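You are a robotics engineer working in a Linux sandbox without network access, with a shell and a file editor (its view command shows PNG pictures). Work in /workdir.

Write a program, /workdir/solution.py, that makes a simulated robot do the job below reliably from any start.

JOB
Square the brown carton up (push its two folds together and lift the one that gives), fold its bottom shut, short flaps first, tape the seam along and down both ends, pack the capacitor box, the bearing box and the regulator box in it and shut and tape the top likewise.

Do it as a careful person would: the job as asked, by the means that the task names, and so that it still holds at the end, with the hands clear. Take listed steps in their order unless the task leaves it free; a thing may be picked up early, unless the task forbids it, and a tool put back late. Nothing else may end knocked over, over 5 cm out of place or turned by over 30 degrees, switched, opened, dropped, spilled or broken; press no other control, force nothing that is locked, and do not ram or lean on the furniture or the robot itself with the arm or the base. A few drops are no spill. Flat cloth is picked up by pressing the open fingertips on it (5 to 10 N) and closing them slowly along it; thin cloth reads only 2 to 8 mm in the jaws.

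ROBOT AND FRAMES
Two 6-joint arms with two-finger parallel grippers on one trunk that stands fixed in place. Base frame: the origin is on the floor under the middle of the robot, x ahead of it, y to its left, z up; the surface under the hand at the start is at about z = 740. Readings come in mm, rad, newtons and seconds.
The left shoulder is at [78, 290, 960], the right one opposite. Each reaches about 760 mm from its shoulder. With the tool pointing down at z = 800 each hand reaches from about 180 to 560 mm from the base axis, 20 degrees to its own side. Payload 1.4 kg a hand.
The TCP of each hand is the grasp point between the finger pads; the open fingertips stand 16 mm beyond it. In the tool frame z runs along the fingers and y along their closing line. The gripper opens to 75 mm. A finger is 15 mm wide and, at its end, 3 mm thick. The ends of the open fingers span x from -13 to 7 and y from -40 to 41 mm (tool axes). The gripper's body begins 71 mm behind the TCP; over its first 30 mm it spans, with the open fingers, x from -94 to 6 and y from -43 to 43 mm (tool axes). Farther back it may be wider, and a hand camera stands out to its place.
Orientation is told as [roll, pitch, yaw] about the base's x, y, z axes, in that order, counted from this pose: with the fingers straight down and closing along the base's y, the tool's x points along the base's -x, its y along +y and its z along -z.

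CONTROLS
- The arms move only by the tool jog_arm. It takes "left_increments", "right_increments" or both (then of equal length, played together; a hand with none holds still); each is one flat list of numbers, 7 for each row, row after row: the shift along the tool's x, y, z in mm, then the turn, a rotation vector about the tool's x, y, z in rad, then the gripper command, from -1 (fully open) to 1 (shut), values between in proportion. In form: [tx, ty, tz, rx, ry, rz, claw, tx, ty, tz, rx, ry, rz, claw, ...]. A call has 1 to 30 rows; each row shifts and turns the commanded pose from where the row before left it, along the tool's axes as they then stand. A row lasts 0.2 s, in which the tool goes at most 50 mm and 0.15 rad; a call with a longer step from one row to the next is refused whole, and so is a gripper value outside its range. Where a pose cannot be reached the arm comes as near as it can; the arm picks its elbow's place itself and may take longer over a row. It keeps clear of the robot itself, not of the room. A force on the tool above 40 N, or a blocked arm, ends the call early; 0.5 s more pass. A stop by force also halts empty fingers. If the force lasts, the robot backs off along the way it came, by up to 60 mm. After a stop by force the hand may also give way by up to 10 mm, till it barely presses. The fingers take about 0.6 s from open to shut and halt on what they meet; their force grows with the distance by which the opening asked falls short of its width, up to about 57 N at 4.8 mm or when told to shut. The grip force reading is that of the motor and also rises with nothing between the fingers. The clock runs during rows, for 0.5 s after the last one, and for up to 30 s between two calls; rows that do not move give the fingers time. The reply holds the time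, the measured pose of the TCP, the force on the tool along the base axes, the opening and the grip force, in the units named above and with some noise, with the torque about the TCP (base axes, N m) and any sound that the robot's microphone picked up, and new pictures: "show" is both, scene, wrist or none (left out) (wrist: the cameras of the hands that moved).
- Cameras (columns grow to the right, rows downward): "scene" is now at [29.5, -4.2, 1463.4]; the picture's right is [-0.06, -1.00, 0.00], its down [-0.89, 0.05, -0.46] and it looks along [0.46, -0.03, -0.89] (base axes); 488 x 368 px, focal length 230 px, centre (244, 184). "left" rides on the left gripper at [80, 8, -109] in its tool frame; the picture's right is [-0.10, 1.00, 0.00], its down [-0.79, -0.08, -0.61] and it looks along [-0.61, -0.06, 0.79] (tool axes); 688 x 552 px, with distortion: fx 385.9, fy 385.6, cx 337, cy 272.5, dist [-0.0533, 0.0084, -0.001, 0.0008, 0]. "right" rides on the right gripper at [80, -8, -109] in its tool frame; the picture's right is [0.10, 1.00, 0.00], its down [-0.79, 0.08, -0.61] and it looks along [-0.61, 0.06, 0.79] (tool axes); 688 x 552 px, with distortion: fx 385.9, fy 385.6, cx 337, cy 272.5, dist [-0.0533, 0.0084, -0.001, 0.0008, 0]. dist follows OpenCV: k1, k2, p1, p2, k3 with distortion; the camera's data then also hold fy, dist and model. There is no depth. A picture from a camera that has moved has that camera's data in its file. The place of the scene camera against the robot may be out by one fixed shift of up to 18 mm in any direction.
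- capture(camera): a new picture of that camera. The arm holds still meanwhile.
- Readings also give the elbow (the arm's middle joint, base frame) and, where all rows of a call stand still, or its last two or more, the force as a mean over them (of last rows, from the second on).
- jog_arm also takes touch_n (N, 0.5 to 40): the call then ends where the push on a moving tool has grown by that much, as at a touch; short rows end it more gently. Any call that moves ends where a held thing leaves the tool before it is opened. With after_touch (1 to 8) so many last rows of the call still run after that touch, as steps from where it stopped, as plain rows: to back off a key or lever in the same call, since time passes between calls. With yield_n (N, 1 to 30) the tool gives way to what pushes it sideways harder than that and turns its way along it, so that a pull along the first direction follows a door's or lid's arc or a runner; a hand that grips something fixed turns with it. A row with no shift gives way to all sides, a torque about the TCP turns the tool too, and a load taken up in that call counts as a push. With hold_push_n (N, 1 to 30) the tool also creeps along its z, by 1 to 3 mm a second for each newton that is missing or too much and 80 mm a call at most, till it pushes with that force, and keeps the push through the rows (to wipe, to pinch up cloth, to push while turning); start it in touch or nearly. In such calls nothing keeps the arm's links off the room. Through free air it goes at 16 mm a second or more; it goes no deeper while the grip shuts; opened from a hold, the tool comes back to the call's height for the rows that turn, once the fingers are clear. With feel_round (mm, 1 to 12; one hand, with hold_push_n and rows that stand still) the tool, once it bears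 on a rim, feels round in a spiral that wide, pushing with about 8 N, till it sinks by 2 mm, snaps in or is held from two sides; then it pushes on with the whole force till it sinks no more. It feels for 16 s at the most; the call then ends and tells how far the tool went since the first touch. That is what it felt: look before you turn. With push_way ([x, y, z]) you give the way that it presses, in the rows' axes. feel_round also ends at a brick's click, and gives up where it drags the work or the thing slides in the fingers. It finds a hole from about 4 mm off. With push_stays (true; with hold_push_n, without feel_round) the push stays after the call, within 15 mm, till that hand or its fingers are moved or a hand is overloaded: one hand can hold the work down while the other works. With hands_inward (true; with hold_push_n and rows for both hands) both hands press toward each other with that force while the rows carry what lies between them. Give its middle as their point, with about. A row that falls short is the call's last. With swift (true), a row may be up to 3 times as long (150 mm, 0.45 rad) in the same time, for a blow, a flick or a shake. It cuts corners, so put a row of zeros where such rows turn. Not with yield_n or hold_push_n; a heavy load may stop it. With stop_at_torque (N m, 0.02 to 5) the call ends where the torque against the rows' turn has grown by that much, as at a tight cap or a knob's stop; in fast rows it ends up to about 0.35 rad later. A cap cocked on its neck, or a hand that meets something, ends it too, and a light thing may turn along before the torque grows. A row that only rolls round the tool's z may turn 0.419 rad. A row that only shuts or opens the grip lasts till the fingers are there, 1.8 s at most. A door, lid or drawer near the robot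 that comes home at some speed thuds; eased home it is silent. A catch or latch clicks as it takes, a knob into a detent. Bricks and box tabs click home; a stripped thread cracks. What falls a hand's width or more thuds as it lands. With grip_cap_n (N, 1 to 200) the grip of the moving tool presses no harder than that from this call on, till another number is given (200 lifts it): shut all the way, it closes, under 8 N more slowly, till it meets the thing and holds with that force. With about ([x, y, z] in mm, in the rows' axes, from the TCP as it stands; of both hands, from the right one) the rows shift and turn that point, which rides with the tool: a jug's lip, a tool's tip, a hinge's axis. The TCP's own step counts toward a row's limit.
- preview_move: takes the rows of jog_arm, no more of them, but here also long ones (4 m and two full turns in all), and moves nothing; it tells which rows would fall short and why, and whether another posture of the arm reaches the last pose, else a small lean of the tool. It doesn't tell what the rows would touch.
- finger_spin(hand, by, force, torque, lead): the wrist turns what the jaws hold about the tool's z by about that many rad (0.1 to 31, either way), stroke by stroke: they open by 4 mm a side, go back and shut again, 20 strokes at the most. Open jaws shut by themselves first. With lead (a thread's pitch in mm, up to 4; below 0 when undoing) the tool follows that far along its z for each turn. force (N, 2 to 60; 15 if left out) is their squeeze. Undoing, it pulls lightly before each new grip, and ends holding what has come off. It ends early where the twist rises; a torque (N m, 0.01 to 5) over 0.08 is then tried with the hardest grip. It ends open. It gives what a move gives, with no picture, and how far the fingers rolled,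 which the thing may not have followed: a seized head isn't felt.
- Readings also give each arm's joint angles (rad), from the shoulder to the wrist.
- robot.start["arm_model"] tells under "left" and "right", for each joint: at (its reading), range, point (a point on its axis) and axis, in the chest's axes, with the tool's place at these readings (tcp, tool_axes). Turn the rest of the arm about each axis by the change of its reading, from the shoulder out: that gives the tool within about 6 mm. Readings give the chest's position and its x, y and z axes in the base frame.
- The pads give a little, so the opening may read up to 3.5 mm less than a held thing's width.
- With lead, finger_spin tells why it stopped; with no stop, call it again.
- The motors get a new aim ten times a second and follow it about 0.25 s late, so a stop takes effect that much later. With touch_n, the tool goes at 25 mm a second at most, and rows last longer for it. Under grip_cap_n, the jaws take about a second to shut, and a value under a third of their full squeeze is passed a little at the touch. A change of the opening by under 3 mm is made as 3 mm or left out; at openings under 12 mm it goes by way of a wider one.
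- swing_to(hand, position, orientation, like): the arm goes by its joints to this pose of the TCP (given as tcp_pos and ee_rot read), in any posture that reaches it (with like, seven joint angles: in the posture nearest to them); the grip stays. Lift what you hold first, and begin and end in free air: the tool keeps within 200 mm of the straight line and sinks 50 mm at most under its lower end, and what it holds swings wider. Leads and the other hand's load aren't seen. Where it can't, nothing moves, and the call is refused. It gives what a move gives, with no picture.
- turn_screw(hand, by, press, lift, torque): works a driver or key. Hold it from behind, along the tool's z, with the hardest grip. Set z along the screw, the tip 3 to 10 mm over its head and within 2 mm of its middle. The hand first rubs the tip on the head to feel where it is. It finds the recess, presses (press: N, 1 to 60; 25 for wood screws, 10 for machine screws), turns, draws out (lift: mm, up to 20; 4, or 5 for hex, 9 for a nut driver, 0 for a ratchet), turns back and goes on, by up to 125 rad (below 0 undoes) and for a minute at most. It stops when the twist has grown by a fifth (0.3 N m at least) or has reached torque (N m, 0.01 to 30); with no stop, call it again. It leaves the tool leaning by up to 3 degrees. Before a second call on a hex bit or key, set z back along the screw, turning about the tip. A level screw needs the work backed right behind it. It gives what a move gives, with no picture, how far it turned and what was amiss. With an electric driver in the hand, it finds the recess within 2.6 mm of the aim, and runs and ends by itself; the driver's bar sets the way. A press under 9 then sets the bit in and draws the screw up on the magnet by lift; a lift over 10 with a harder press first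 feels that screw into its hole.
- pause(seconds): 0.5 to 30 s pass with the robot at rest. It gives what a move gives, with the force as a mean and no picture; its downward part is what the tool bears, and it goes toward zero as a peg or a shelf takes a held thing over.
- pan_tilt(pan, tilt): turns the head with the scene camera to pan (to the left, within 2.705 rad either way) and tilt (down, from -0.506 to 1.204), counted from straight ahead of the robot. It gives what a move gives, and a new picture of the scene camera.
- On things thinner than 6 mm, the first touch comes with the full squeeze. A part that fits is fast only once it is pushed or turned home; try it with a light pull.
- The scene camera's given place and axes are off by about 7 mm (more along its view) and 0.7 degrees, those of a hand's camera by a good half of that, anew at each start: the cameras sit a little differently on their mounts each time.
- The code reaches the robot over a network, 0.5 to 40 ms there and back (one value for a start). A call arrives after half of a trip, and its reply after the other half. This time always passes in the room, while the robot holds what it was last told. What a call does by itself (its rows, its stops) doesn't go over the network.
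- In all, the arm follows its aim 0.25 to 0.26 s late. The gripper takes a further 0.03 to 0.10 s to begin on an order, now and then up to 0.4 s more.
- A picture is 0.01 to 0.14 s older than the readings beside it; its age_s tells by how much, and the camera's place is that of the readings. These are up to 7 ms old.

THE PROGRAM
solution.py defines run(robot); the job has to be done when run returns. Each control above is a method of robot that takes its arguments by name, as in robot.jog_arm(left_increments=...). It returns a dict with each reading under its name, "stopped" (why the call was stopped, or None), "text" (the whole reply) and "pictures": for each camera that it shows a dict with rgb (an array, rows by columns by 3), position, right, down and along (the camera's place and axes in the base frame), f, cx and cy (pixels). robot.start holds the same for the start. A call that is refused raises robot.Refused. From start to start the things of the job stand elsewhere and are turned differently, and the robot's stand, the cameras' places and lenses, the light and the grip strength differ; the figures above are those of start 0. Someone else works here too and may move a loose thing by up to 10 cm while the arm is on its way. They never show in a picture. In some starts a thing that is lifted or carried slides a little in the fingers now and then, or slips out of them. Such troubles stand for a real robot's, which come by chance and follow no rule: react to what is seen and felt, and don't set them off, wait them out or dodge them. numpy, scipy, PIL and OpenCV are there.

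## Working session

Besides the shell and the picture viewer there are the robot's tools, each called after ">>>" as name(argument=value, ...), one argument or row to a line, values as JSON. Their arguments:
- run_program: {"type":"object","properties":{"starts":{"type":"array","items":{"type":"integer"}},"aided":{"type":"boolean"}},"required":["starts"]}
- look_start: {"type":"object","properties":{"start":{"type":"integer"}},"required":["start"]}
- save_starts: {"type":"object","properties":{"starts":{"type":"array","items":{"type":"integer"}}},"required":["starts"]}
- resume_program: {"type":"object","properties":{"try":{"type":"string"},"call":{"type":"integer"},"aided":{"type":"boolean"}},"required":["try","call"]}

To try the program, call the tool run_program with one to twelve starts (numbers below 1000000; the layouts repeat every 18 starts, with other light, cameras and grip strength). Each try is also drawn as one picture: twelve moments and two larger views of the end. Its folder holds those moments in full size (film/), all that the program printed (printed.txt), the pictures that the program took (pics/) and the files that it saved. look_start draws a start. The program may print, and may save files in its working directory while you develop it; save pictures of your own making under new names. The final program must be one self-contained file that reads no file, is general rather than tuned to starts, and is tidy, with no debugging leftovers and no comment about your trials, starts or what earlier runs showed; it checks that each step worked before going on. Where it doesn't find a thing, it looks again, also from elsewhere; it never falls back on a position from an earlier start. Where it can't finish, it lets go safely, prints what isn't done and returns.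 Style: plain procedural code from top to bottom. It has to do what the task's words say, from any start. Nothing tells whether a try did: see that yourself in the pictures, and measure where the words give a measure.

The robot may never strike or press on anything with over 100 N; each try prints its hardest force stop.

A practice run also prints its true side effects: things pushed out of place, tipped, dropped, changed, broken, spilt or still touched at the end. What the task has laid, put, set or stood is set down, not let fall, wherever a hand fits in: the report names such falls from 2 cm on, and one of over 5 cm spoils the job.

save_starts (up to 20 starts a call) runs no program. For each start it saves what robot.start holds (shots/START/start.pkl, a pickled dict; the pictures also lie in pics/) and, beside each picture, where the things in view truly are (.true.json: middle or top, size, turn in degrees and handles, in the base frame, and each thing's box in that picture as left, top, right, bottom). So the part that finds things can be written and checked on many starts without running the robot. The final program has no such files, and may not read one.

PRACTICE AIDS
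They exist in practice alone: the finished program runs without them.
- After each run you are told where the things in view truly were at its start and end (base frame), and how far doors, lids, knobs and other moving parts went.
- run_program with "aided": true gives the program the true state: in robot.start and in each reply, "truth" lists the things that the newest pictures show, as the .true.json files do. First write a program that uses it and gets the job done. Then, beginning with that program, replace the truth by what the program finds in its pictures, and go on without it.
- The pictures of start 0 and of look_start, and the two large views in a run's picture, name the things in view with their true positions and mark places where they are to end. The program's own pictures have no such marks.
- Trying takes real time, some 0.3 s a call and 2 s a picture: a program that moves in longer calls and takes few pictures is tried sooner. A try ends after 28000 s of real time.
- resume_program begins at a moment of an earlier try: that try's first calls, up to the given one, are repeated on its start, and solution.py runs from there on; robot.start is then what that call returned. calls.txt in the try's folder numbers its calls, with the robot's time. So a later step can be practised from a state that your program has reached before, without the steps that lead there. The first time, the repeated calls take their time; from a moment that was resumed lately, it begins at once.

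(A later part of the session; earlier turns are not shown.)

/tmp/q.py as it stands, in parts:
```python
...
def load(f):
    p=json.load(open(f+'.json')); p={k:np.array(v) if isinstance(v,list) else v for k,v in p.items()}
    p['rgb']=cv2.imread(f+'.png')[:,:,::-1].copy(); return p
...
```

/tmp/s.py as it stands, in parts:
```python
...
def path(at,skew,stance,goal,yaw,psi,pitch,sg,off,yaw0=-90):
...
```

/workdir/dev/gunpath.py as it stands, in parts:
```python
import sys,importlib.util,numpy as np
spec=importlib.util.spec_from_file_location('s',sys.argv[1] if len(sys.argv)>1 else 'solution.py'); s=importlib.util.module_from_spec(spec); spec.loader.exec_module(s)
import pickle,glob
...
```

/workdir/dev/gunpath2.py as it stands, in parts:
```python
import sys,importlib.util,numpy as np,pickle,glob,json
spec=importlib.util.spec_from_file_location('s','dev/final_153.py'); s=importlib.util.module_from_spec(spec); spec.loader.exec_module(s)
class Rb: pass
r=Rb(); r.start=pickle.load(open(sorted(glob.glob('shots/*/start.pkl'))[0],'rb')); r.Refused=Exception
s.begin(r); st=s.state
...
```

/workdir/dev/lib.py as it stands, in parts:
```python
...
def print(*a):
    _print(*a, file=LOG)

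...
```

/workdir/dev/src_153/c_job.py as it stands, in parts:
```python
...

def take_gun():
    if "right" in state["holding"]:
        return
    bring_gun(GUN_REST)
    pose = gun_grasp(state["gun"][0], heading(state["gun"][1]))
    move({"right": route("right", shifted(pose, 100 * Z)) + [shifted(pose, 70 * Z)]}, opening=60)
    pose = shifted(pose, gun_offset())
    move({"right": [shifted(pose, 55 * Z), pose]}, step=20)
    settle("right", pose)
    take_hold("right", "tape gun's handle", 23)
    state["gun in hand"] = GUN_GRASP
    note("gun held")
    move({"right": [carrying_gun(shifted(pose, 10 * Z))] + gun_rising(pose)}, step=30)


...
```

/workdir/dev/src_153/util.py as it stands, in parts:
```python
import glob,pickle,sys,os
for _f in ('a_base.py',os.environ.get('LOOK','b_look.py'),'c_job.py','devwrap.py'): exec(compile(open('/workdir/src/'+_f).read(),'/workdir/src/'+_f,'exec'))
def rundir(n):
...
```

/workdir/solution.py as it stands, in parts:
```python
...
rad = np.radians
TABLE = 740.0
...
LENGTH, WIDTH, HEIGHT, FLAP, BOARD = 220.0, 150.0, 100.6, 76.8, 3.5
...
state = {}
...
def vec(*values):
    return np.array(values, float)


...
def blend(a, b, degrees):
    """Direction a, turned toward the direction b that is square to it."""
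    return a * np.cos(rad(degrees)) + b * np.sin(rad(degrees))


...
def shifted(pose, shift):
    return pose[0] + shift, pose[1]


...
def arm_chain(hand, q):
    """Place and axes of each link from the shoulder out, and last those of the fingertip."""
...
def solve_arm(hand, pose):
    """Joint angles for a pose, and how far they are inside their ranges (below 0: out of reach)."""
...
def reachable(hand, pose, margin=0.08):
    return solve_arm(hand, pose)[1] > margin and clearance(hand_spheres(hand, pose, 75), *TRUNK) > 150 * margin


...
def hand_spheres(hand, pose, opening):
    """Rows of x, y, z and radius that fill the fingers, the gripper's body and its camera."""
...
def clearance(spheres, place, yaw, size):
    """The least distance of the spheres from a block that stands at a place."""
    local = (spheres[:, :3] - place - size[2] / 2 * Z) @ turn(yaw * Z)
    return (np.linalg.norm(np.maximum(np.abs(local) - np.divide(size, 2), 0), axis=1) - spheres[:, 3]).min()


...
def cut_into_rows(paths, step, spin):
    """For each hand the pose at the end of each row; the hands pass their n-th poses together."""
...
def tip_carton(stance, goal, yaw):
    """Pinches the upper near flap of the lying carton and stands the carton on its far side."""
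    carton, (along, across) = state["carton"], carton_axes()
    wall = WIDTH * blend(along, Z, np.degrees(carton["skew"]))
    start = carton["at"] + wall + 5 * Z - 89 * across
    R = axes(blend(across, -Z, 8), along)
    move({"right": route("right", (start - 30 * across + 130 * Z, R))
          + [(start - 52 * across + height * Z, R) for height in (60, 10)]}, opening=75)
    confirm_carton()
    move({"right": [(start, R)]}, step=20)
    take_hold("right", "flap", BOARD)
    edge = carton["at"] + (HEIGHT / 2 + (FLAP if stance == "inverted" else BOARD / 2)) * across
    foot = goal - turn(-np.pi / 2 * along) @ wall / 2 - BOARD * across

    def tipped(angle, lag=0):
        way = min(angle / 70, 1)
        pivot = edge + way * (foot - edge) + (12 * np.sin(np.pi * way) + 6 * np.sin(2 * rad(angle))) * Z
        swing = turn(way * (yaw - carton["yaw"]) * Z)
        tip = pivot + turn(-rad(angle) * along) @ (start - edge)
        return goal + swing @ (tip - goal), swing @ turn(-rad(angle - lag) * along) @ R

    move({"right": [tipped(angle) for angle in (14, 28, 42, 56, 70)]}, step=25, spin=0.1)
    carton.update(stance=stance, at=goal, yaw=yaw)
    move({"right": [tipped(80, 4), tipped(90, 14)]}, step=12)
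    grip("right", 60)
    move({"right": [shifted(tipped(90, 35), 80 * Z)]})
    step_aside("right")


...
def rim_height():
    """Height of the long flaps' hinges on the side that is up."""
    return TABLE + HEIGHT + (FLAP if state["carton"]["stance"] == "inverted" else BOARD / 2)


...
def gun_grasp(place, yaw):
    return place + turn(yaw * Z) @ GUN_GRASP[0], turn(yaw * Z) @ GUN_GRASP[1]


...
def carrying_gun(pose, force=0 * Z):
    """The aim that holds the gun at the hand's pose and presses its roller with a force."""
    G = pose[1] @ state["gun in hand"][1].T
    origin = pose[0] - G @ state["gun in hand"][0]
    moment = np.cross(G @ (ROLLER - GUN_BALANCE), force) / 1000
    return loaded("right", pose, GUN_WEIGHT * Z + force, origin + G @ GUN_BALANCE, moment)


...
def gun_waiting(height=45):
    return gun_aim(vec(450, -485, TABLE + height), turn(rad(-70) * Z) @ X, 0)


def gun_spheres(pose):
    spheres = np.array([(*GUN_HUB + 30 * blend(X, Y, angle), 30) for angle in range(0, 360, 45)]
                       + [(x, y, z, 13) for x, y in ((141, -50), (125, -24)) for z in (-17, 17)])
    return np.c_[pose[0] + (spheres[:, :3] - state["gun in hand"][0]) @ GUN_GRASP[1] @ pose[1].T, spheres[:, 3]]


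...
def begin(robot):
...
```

View /workdir/pics/t.png

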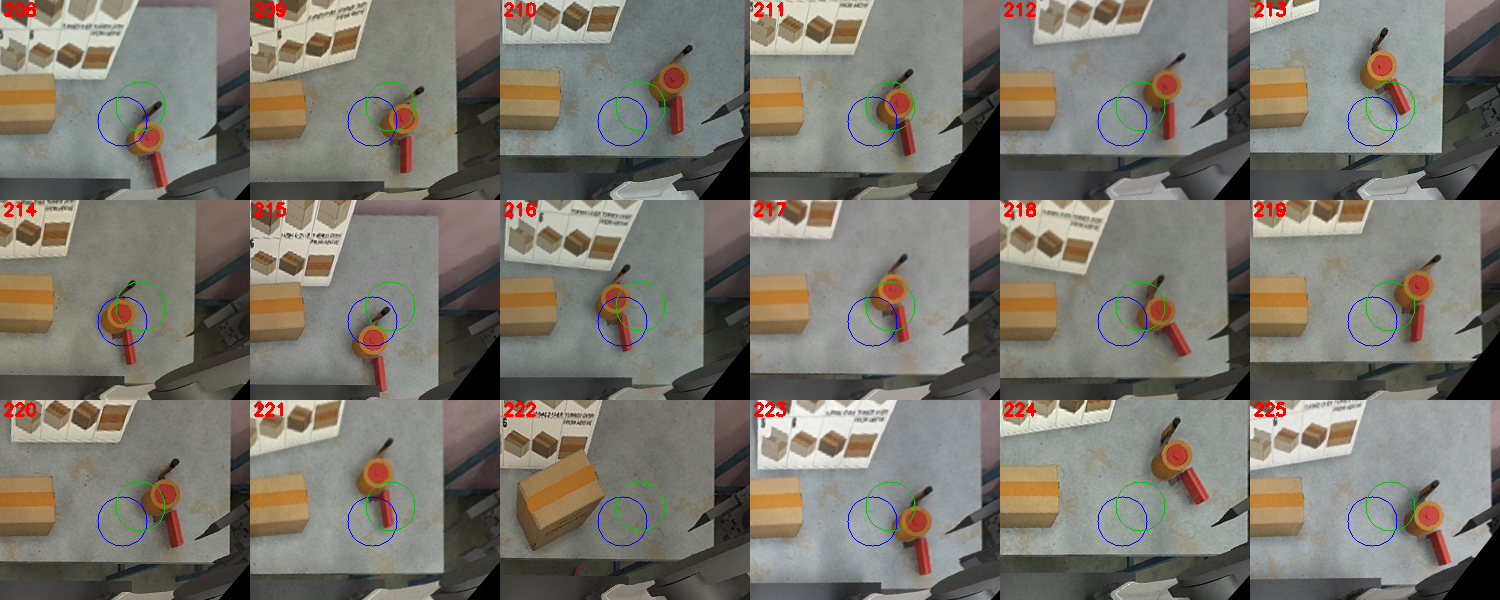

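```bash
cd /workdir/src && cat sub && cat > /tmp/new.py <<'E'
def gun_rising(pose):
    """Aims that turn the gun from lying to upright: low over the table and round the carton, or else over it."""
    carton, aims = state["carton"], []
    bulk = LENGTH + 10, WIDTH + 10, rim_height() - TABLE + FLAP * np.cos(rad(min(carton["flaps"].values())))
    start, end = (solve_arm("right", aim)[0] for aim in (carrying_gun(shifted(pose, 50 * Z)), gun_waiting()))
    for q in np.linspace(start, end, 11)[1:-1]:
        aim = arm_chain("right", q)[-1]
        spheres = gun_spheres(shifted(aim, -40 * Z))
        lift = max(TABLE + 30 - (spheres[:, 2] - spheres[:, 3]).min(), 0)
        for way in range(0, 380, 10):
            detour = min(way, 130) * blend(X, -Y, 50) + (lift + max(way - 130, 0)) * Z
            room = clearance(spheres + (*detour, 0), carton["at"], carton["yaw"], bulk)
            if room > 35 or not reachable("right", shifted(aim, detour + 10 * Z), -0.1):
                break
        aims.append(shifted(aim, detour))
    return [carrying_gun(shifted(pose, 50 * Z))] + aims + [gun_waiting()]
E
./sub /tmp/new.py && ./mkfinal; cd ..; diff solution.py dev/final_153.py
cat > dev/gunpath3.py <<'E'
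import sys,importlib.util,numpy as np,pickle,glob,time
np.set_printoptions(precision=2,suppress=True,linewidth=200)
for f in ('dev/final_153.py','solution.py'):
  spec=importlib.util.spec_from_file_location('s',f); s=importlib.util.module_from_spec(spec); spec.loader.exec_module(s)
  class Rb: pass
  r=Rb(); r.start=pickle.load(open(sorted(glob.glob('shots/*/start.pkl'))[0],'rb')); r.Refused=Exception
  s.begin(r); st=s.state; st['gun in hand']=s.GUN_GRASP; pose=s.gun_grasp(*s.GUN_REST); print(f)
  for x,y,yaw,fl in ((365,-20,-86,0),(404,-260,-55,90),(404,-260,-55,43),(425,-275,-50,43),(385,-280,-62,43),(470,-250,-45,43),(490,-280,-45,43),(404,-330,-55,43),(420,-190,-83,0)):
    st['carton'].update(stance='inverted',at=s.vec(x,y,s.TABLE),yaw=np.radians(yaw),flaps=dict(s.SHUT,near=fl,far=fl))
    t=time.time(); path=s.gun_rising(pose); t=time.time()-t
    st['aim']['right']=path[0]; rows=s.cut_into_rows({'right':path},30,0.145)['right']
    sp=[s.gun_spheres(s.shifted(p,-40*s.Z)) for p in rows]; low=[(a[:,2]-a[:,3]).min()-s.TABLE for a in sp]
    bulk=227,157,177+77*np.cos(np.radians(fl))
    print((x,y,yaw,fl),'rows',len(rows),'low %d..%d'%(min(low),max(low)),'room %d'%min(s.clearance(a,st['carton']['at'],st['carton']['yaw'],bulk) for a in sp),'hand %d'%min(s.clearance(s.hand_spheres('right',p,25),st['carton']['at'],st['carton']['yaw'],bulk) for p in rows),'handlow %d'%min((lambda a:(a[:,2]-a[:,3]).min()-s.TABLE)(s.hand_spheres('right',p,25)) for p in rows),all(s.reachable('right',p,0) for p in rows),'%.2f s'%t)
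E
python3 dev/gunpath3.py
```

```text
#!/usr/bin/env python3
"""usage: sub FILE <<< 'old\n===>\nnew\n=====\nold2...'"""
import sys
f=sys.argv[1]; s=open(f).read()
for blk in sys.stdin.read().rstrip('\n').split('\n=====\n'):
    old,new=(blk+'\n').split('\n===>\n'); new=new[:-1]
    if '\n...\n' in old:
        a,b=old.split('\n...\n'); assert s.count(a)==1,(s.count(a),a); i=s.index(a); j=s.index(b,i+len(a))+len(b); s=s[:i]+new+s[j:]
    else:
        assert s.count(old)==1,(s.count(old),old); s=s.replace(old,new)
open(f,'w').write(s)
dev/final_153.py
(365, -20, -86, 0) rows 31 low 22..47 room 207 hand 320 handlow 75 True 0.01 s
(404, -260, -55, 90) rows 35 low 22..212 room 21 hand 132 handlow 75 True 0.05 s
(404, -260, -55, 43) rows 39 low 22..264 room 20 hand 114 handlow 75 True 0.07 s
(425, -275, -50, 43) rows 39 low 22..264 room 2 hand 96 handlow 75 True 0.08 s
(385, -280, -62, 43) rows 39 low 22..264 room 17 hand 91 handlow 75 True 0.07 s
(470, -250, -45, 43) rows 39 low 22..240 room 22 hand 116 handlow 75 True 0.05 s
(490, -280, -45, 43) rows 38 low 22..240 room 27 hand 92 handlow 75 True 0.06 s
(404, -330, -55, 43) rows 41 low 22..274 room -18 hand 64 handlow 75 True 0.10 s
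(420, -190, -83, 0) rows 31 low 22..47 room 33 hand 152 handlow 75 True 0.01 s
solution.py
(365, -20, -86, 0) rows 31 low 22..47 room 207 hand 320 handlow 75 True 0.01 s
(404, -260, -55, 90) rows 35 low 22..212 room 21 hand 132 handlow 75 True 0.05 s
(404, -260, -55, 43) rows 39 low 22..264 room 20 hand 114 handlow 75 True 0.07 s
(425, -275, -50, 43) rows 39 low 22..264 room 2 hand 96 handlow 75 True 0.08 s
(385, -280, -62, 43) rows 39 low 22..264 room 17 hand 91 handlow 75 True 0.07 s
(470, -250, -45, 43) rows 39 low 22..240 room 22 hand 116 handlow 75 True 0.05 s
(490, -280, -45, 43) rows 38 low 22..240 room 27 hand 92 handlow 75 True 0.06 s
(404, -330, -55, 43) rows 41 low 22..274 room -18 hand 64 handlow 75 True 0.10 s
(420, -190, -83, 0) rows 31 low 22..47 room 33 hand 152 handlow 75 True 0.01 sTraceback (most recent call last):
  File "/workdir/src/./sub", line 6, in <module>
    old,new=(blk+'\n').split('\n===>\n'); new=new[:-1]
    ^^^^^^^
ValueError: not enough values to unpack (expected 2, got 1)
```

```bash
cd /workdir/src && python3 - <<'E'
s=open('c_job.py').read()
i=s.index('def gun_rising(pose):'); j=s.index('def take_gun():')
open('c_job.py','w').write(s[:i]+open('/tmp/new.py').read()+'\n\n'+s[j:])
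E
./mkfinal; cd ..; diff solution.py dev/final_153.py; python3 dev/gunpath3.py | tail -10
```

```text
 1816 11227 85039 ../solution.py
1346c1346
<     """Aims that turn the gun from lying to upright: low over the table and round the carton, or else over it."""
---
>     """Aims that turn the gun from lying to upright, no higher than it takes to clear table and carton."""
1352,1357c1352,1356
<         spheres = gun_spheres(shifted(aim, -40 * Z))
<         lift = max(TABLE + 30 - (spheres[:, 2] - spheres[:, 3]).min(), 0)
<         for way in range(0, 380, 10):
<             detour = min(way, 130) * blend(X, -Y, 50) + (lift + max(way - 130, 0)) * Z
<             room = clearance(spheres + (*detour, 0), carton["at"], carton["yaw"], bulk)
<             if room > 35 or not reachable("right", shifted(aim, detour + 10 * Z), -0.1):
---
>         for lift in range(0, 260, 10):
>             spheres = gun_spheres(shifted(aim, (lift - 40) * Z))
>             lowest = (spheres[:, 2] - spheres[:, 3]).min()
>             room = min(lowest - TABLE + 5, clearance(spheres, carton["at"], carton["yaw"], bulk))
>             if room > 30 or not reachable("right", shifted(aim, (lift + 10) * Z), -0.1):
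1359c1358
<         aims.append(shifted(aim, detour))
---
>         aims.append(shifted(aim, lift * Z))
solution.py
(365, -20, -86, 0) rows 31 low 22..47 room 207 hand 320 handlow 75 True 0.00 s
(404, -260, -55, 90) rows 31 low 22..47 room 37 hand 128 handlow 75 True 0.02 s
(404, -260, -55, 43) rows 31 low 22..47 room 37 hand 107 handlow 75 True 0.03 s
(425, -275, -50, 43) rows 31 low 22..47 room 35 hand 96 handlow 75 True 0.03 s
(385, -280, -62, 43) rows 31 low 22..47 room 36 hand 81 handlow 75 True 0.02 s
(470, -250, -45, 43) rows 32 low 22..47 room 32 hand 116 handlow 75 True 0.02 s
(490, -280, -45, 43) rows 33 low 22..140 room 18 hand 92 handlow 75 False 0.04 s
(404, -330, -55, 43) rows 33 low 22..140 room -6 hand 64 handlow 75 False 0.04 s
(420, -190, -83, 0) rows 31 low 22..47 room 39 hand 152 handlow 75 True 0.00 s
```

```bash
cd /workdir && sed -n 118,163p solution.py; cat >> dev/gunpath3.py <<'E'
    if f=='solution.py' and (x,y) in ((490,-280),(404,-330),(425,-275)):
        for p in path:
            a=s.gun_spheres(s.shifted(p,-40*s.Z)); print('   ',p[0].round(),s.solve_arm('right',p),round(s.clearance(a,st['carton']['at'],st['carton']['yaw'],bulk)))
E
python3 dev/gunpath3.py | tail -40
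```

```text
def solve_arm(hand, pose):
    """Joint angles for a pose, and how far they are inside their ranges (below 0: out of reach)."""
    side = SIDE[hand]
    wrist = pose[0] - pose[1] @ (44, 0, 182.3) - (60, 300 * side, 960)
    azimuth = np.arctan2(wrist[1], wrist[0])
    M = turn(-azimuth * Z) @ pose[1] @ AHEAD.T
    yaw = np.arcsin(np.clip(M[1, 0], -1, 1))
    pitch = np.arctan2(-M[2, 0], M[0, 0])
    roll = np.arctan2(-M[1, 2], M[1, 1])
    out = np.hypot(wrist[0], wrist[1]) - 20 - 74 * np.cos(pitch)
    up = wrist[2] + 74 * np.sin(pitch)
    upper, fore, span = 264.0, np.hypot(245, 60), np.hypot(out, up)
    bend = np.arccos(np.clip((span ** 2 - upper ** 2 - fore ** 2) / (2 * upper * fore), -1, 1))
    shoulder = np.arctan2(out, up) - np.arctan2(fore * np.sin(bend), upper + fore * np.cos(bend))
    elbow = bend + np.arctan2(60, 245)
    q = vec(-side * azimuth, shoulder, elbow, pitch - shoulder - elbow + np.pi / 2,
            np.pi / 2 + side * yaw, -side * roll)
    return q, min((q - JOINT_LOW).min(), (JOINT_HIGH - q).min(), (upper + fore - span) / 100)


def outward(hand, place):
    """The level way from a shoulder to a place."""
    return (place - (60, 300 * SIDE[hand], 0)) * (1, 1, 0)


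def reachable(hand, pose, margin=0.08):
    return solve_arm(hand, pose)[1] > margin and clearance(hand_spheres(hand, pose, 75), *TRUNK) > 150 * margin


def leaned_into_reach(hand, pose, force=0 * Z):
    """The pose with the tool leaned outward, or inward, as little as lets the hand exert the force there."""
    across = unit(np.cross(outward(hand, pose[0]), Z))
    for margin, degrees in itertools.product((0.12, 0.02, -0.1), sorted(range(-60, 61, 2), key=abs)):
        leaned = pose[0], turn(rad(degrees) * across) @ pose[1]
        if reachable(hand, leaned, margin) and solve_arm(hand, loaded(hand, leaned, force))[1] > margin - 0.08:
            return leaned
    raise RuntimeError(f"the {hand} hand cannot reach {pose[0].round()}")


def within_ranges(hand, pose):
    """The pose, or the nearest one to it where a joint would just pass its end."""
    q, margin = solve_arm(hand, pose)
    require(margin > -0.2, f"the {hand} hand cannot reach {pose[0].round()}")
    return pose if margin > 0.01 else arm_chain(hand, np.clip(q, JOINT_LOW + 0.01, JOINT_HIGH - 0.01))[-1]


(404, -260, -55, 43) rows 31 low 22..47 room 37 hand 107 handlow 75 True 0.02 s
(425, -275, -50, 43) rows 31 low 22..47 room 35 hand 96 handlow 75 True 0.02 s
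    [ 373. -576.  821.] (array([-1.01,  0.62,  1.75,  0.72,  1.14,  1.62]), np.float64(0.44361144900865)) 47
    [ 402. -583.  840.] (array([-0.98,  0.64,  1.66,  0.69,  1.08,  1.4 ]), np.float64(0.6604762581015342)) 40
    [ 428. -590.  857.] (array([-0.95,  0.68,  1.56,  0.66,  1.02,  1.18]), np.float64(0.8770899581076936)) 40
    [ 452. -598.  873.] (array([-0.93,  0.71,  1.45,  0.63,  0.96,  0.96]), np.float64(0.9035842089748569)) 37
    [ 482. -614.  889.] (array([-0.9 ,  0.8 ,  1.27,  0.64,  0.89,  0.73]), np.float64(0.6659352795416447)) 38
    [ 504. -623.  904.] (array([-0.88,  0.85,  1.14,  0.63,  0.83,  0.5 ]), np.float64(0.5086428730107844)) 37
    [ 521. -626.  920.] (array([-0.86,  0.86,  1.08,  0.58,  0.77,  0.28]), np.float64(0.4491008034845197)) 43
    [ 519. -606.  944.] (array([-0.85,  0.72,  1.26,  0.45,  0.7 ,  0.05]), np.float64(0.6521416466946818)) 42
    [ 505. -571.  974.] (array([-0.82,  0.51,  1.52,  0.31,  0.64, -0.18]), np.float64(0.605517463917908)) 44
    [ 479. -520.  997.] (array([-0.79,  0.25,  1.84,  0.14,  0.58, -0.39]), np.float64(0.5498994194078419)) 38
    [ 491. -513. 1003.] (array([-0.77,  0.23,  1.91, -0.01,  0.52, -0.61]), np.float64(0.4886302595824076)) 85
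(385, -280, -62, 43) rows 31 low 22..47 room 36 hand 81 handlow 75 True 0.02 s
(470, -250, -45, 43) rows 32 low 22..47 room 32 hand 116 handlow 75 True 0.02 s
(490, -280, -45, 43) rows 33 low 22..140 room 18 hand 92 handlow 75 False 0.04 s
    [ 373. -576.  821.] (array([-1.01,  0.62,  1.75,  0.72,  1.14,  1.62]), np.float64(0.44361144900865)) 70
    [ 402. -583.  840.] (array([-0.98,  0.64,  1.66,  0.69,  1.08,  1.4 ]), np.float64(0.6604762581015342)) 40
    [ 447. -613.  857.] (array([-0.95,  0.79,  1.36,  0.74,  1.02,  1.18]), np.float64(0.7935182362715187)) 41
    [ 484. -636.  873.] (array([-0.92,  0.93,  1.07,  0.8 ,  0.96,  0.96]), np.float64(0.4400472523926413)) 43
    [ 507. -644.  989.] (array([-0.9 ,  1.13,  0.24,  1.33,  0.9 ,  0.73]), np.float64(-0.059037286798142075)) 30
    [ 517. -638. 1014.] (array([-0.88,  1.09,  0.24,  1.28,  0.83,  0.51]), np.float64(-0.08935634245168672)) 25
    [ 528. -633. 1030.] (array([-0.86,  1.07,  0.24,  1.21,  0.77,  0.28]), np.float64(-0.075057031949666)) 37
    [ 506. -591.  944.] (array([-0.84,  0.64,  1.4 ,  0.4 ,  0.7 ,  0.05]), np.float64(0.6686069500650215)) 37
    [ 467. -525.  974.] (array([-0.81,  0.29,  1.83,  0.21,  0.65, -0.17]), np.float64(0.6111685792332759)) 46
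    [ 479. -520.  997.] (array([-0.79,  0.25,  1.84,  0.14,  0.58, -0.39]), np.float64(0.5498994194078419)) 55
    [ 491. -513. 1003.] (array([-0.77,  0.23,  1.91, -0.01,  0.52, -0.61]), np.float64(0.4886302595824076)) 70
(404, -330, -55, 43) rows 33 low 22..140 room -6 hand 64 handlow 75 False 0.04 s
    [ 373. -576.  821.] (array([-1.01,  0.62,  1.75,  0.72,  1.14,  1.62]), np.float64(0.44361144900865)) -6
    [ 434. -622.  840.] (array([-0.97,  0.82,  1.34,  0.82,  1.08,  1.41]), np.float64(0.6478046291843158)) 43
    [ 454. -621.  857.] (array([-0.94,  0.83,  1.29,  0.77,  1.02,  1.19]), np.float64(0.6971640399965099)) 39
    [ 471. -621.  873.] (array([-0.92,  0.83,  1.24,  0.72,  0.96,  0.96]), np.float64(0.6328737294148772)) 37
    [ 501. -636.  889.] (array([-0.9 ,  0.94,  1.01,  0.75,  0.89,  0.73]), np.float64(0.3775495631543578)) 38
    [ 517. -638. 1014.] (array([-0.88,  1.09,  0.24,  1.28,  0.83,  0.51]), np.float64(-0.08935634245168672)) 28
    [ 528. -633. 1030.] (array([-0.86,  1.07,  0.24,  1.21,  0.77,  0.28]), np.float64(-0.075057031949666)) 26
    [ 539. -629.  944.] (array([-0.85,  0.87,  1.  ,  0.56,  0.7 ,  0.05]), np.float64(0.36885375158694045)) 44
    [ 525. -594.  974.] (array([-0.83,  0.63,  1.33,  0.38,  0.64, -0.18]), np.float64(0.6032334613789258)) 39
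    [ 505. -551.  997.] (array([-0.8 ,  0.4 ,  1.64,  0.2 ,  0.58, -0.4 ]), np.float64(0.5438172164536009)) 38
    [ 491. -513. 1003.] (array([-0.77,  0.23,  1.91, -0.01,  0.52, -0.61]), np.float64(0.4886302595824076)) 54
(420, -190, -83, 0) rows 31 low 22..47 room 39 hand 152 handlow 75 True 0.00 s
```

```bash
cd /workdir/src && cat > /tmp/new.py <<'E'
def gun_detour(aim, way, margin):
    """The aim, raised off the table and shifted one way till the gun passes the carton, and whether it then does."""
    carton, spheres = state["carton"], gun_spheres(shifted(aim, -40 * Z))
    bulk = LENGTH + 10, WIDTH + 10, rim_height() - TABLE + FLAP * np.cos(rad(min(carton["flaps"].values())))
    detour = max(TABLE + 30 - (spheres[:, 2] - spheres[:, 3]).min(), 0) * Z
    while clearance(spheres + (*detour, 0), carton["at"], carton["yaw"], bulk) < 35:
        if not reachable("right", shifted(aim, detour + 10 * way), margin):
            return shifted(aim, detour), False
        detour += 10 * way
    return shifted(aim, detour), True


def gun_rising(pose):
    """Aims that turn the gun from lying to upright: low over the table and round the carton, or else over it."""
    first, last = carrying_gun(shifted(pose, 50 * Z)), gun_waiting()
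    postures = np.linspace(solve_arm("right", first)[0], solve_arm("right", last)[0], 11)[1:-1]
    for way, margin in ((blend(X, -Y, 50), 0.15), (Z, -0.1)):
        aims, passes = zip(*(gun_detour(arm_chain("right", q)[-1], way, margin) for q in postures))
        if all(passes):
            break
    return [first, *aims, last]
E
python3 - <<'E'
s=open('c_job.py').read()
i=s.index('def gun_rising(pose):'); j=s.index('def take_gun():')
open('c_job.py','w').write(s[:i]+open('/tmp/new.py').read()+'\n\n'+s[j:])
E
./mkfinal; cd ..; python3 dev/gunpath3.py | grep -v '^    ' | tail -10; awk 'length>120' solution.py | wc -l; python3 -m pyflakes solution.py 2>&1 | head; cp solution.py dev/final_158.py; cp -r src dev/src_158
```

```text
 1821 11246 85213 ../solution.py
solution.py
(365, -20, -86, 0) rows 31 low 22..47 room 207 hand 320 handlow 75 True 0.00 s
(404, -260, -55, 90) rows 31 low 22..47 room 37 hand 128 handlow 75 True 0.02 s
(404, -260, -55, 43) rows 31 low 22..47 room 37 hand 107 handlow 75 True 0.02 s
(425, -275, -50, 43) rows 31 low 22..47 room 35 hand 96 handlow 75 True 0.02 s
(385, -280, -62, 43) rows 31 low 22..47 room 36 hand 81 handlow 75 True 0.02 s
(470, -250, -45, 43) rows 32 low 22..47 room 32 hand 116 handlow 75 True 0.02 s
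(490, -280, -45, 43) rows 39 low 22..252 room 32 hand 92 handlow 75 True 0.08 s
(404, -330, -55, 43) rows 31 low 22..47 room -6 hand 64 handlow 75 True 0.04 s
(420, -190, -83, 0) rows 31 low 22..47 room 39 hand 152 handlow 75 True 0.00 s
0
python3.13: No module named pyflakes
```

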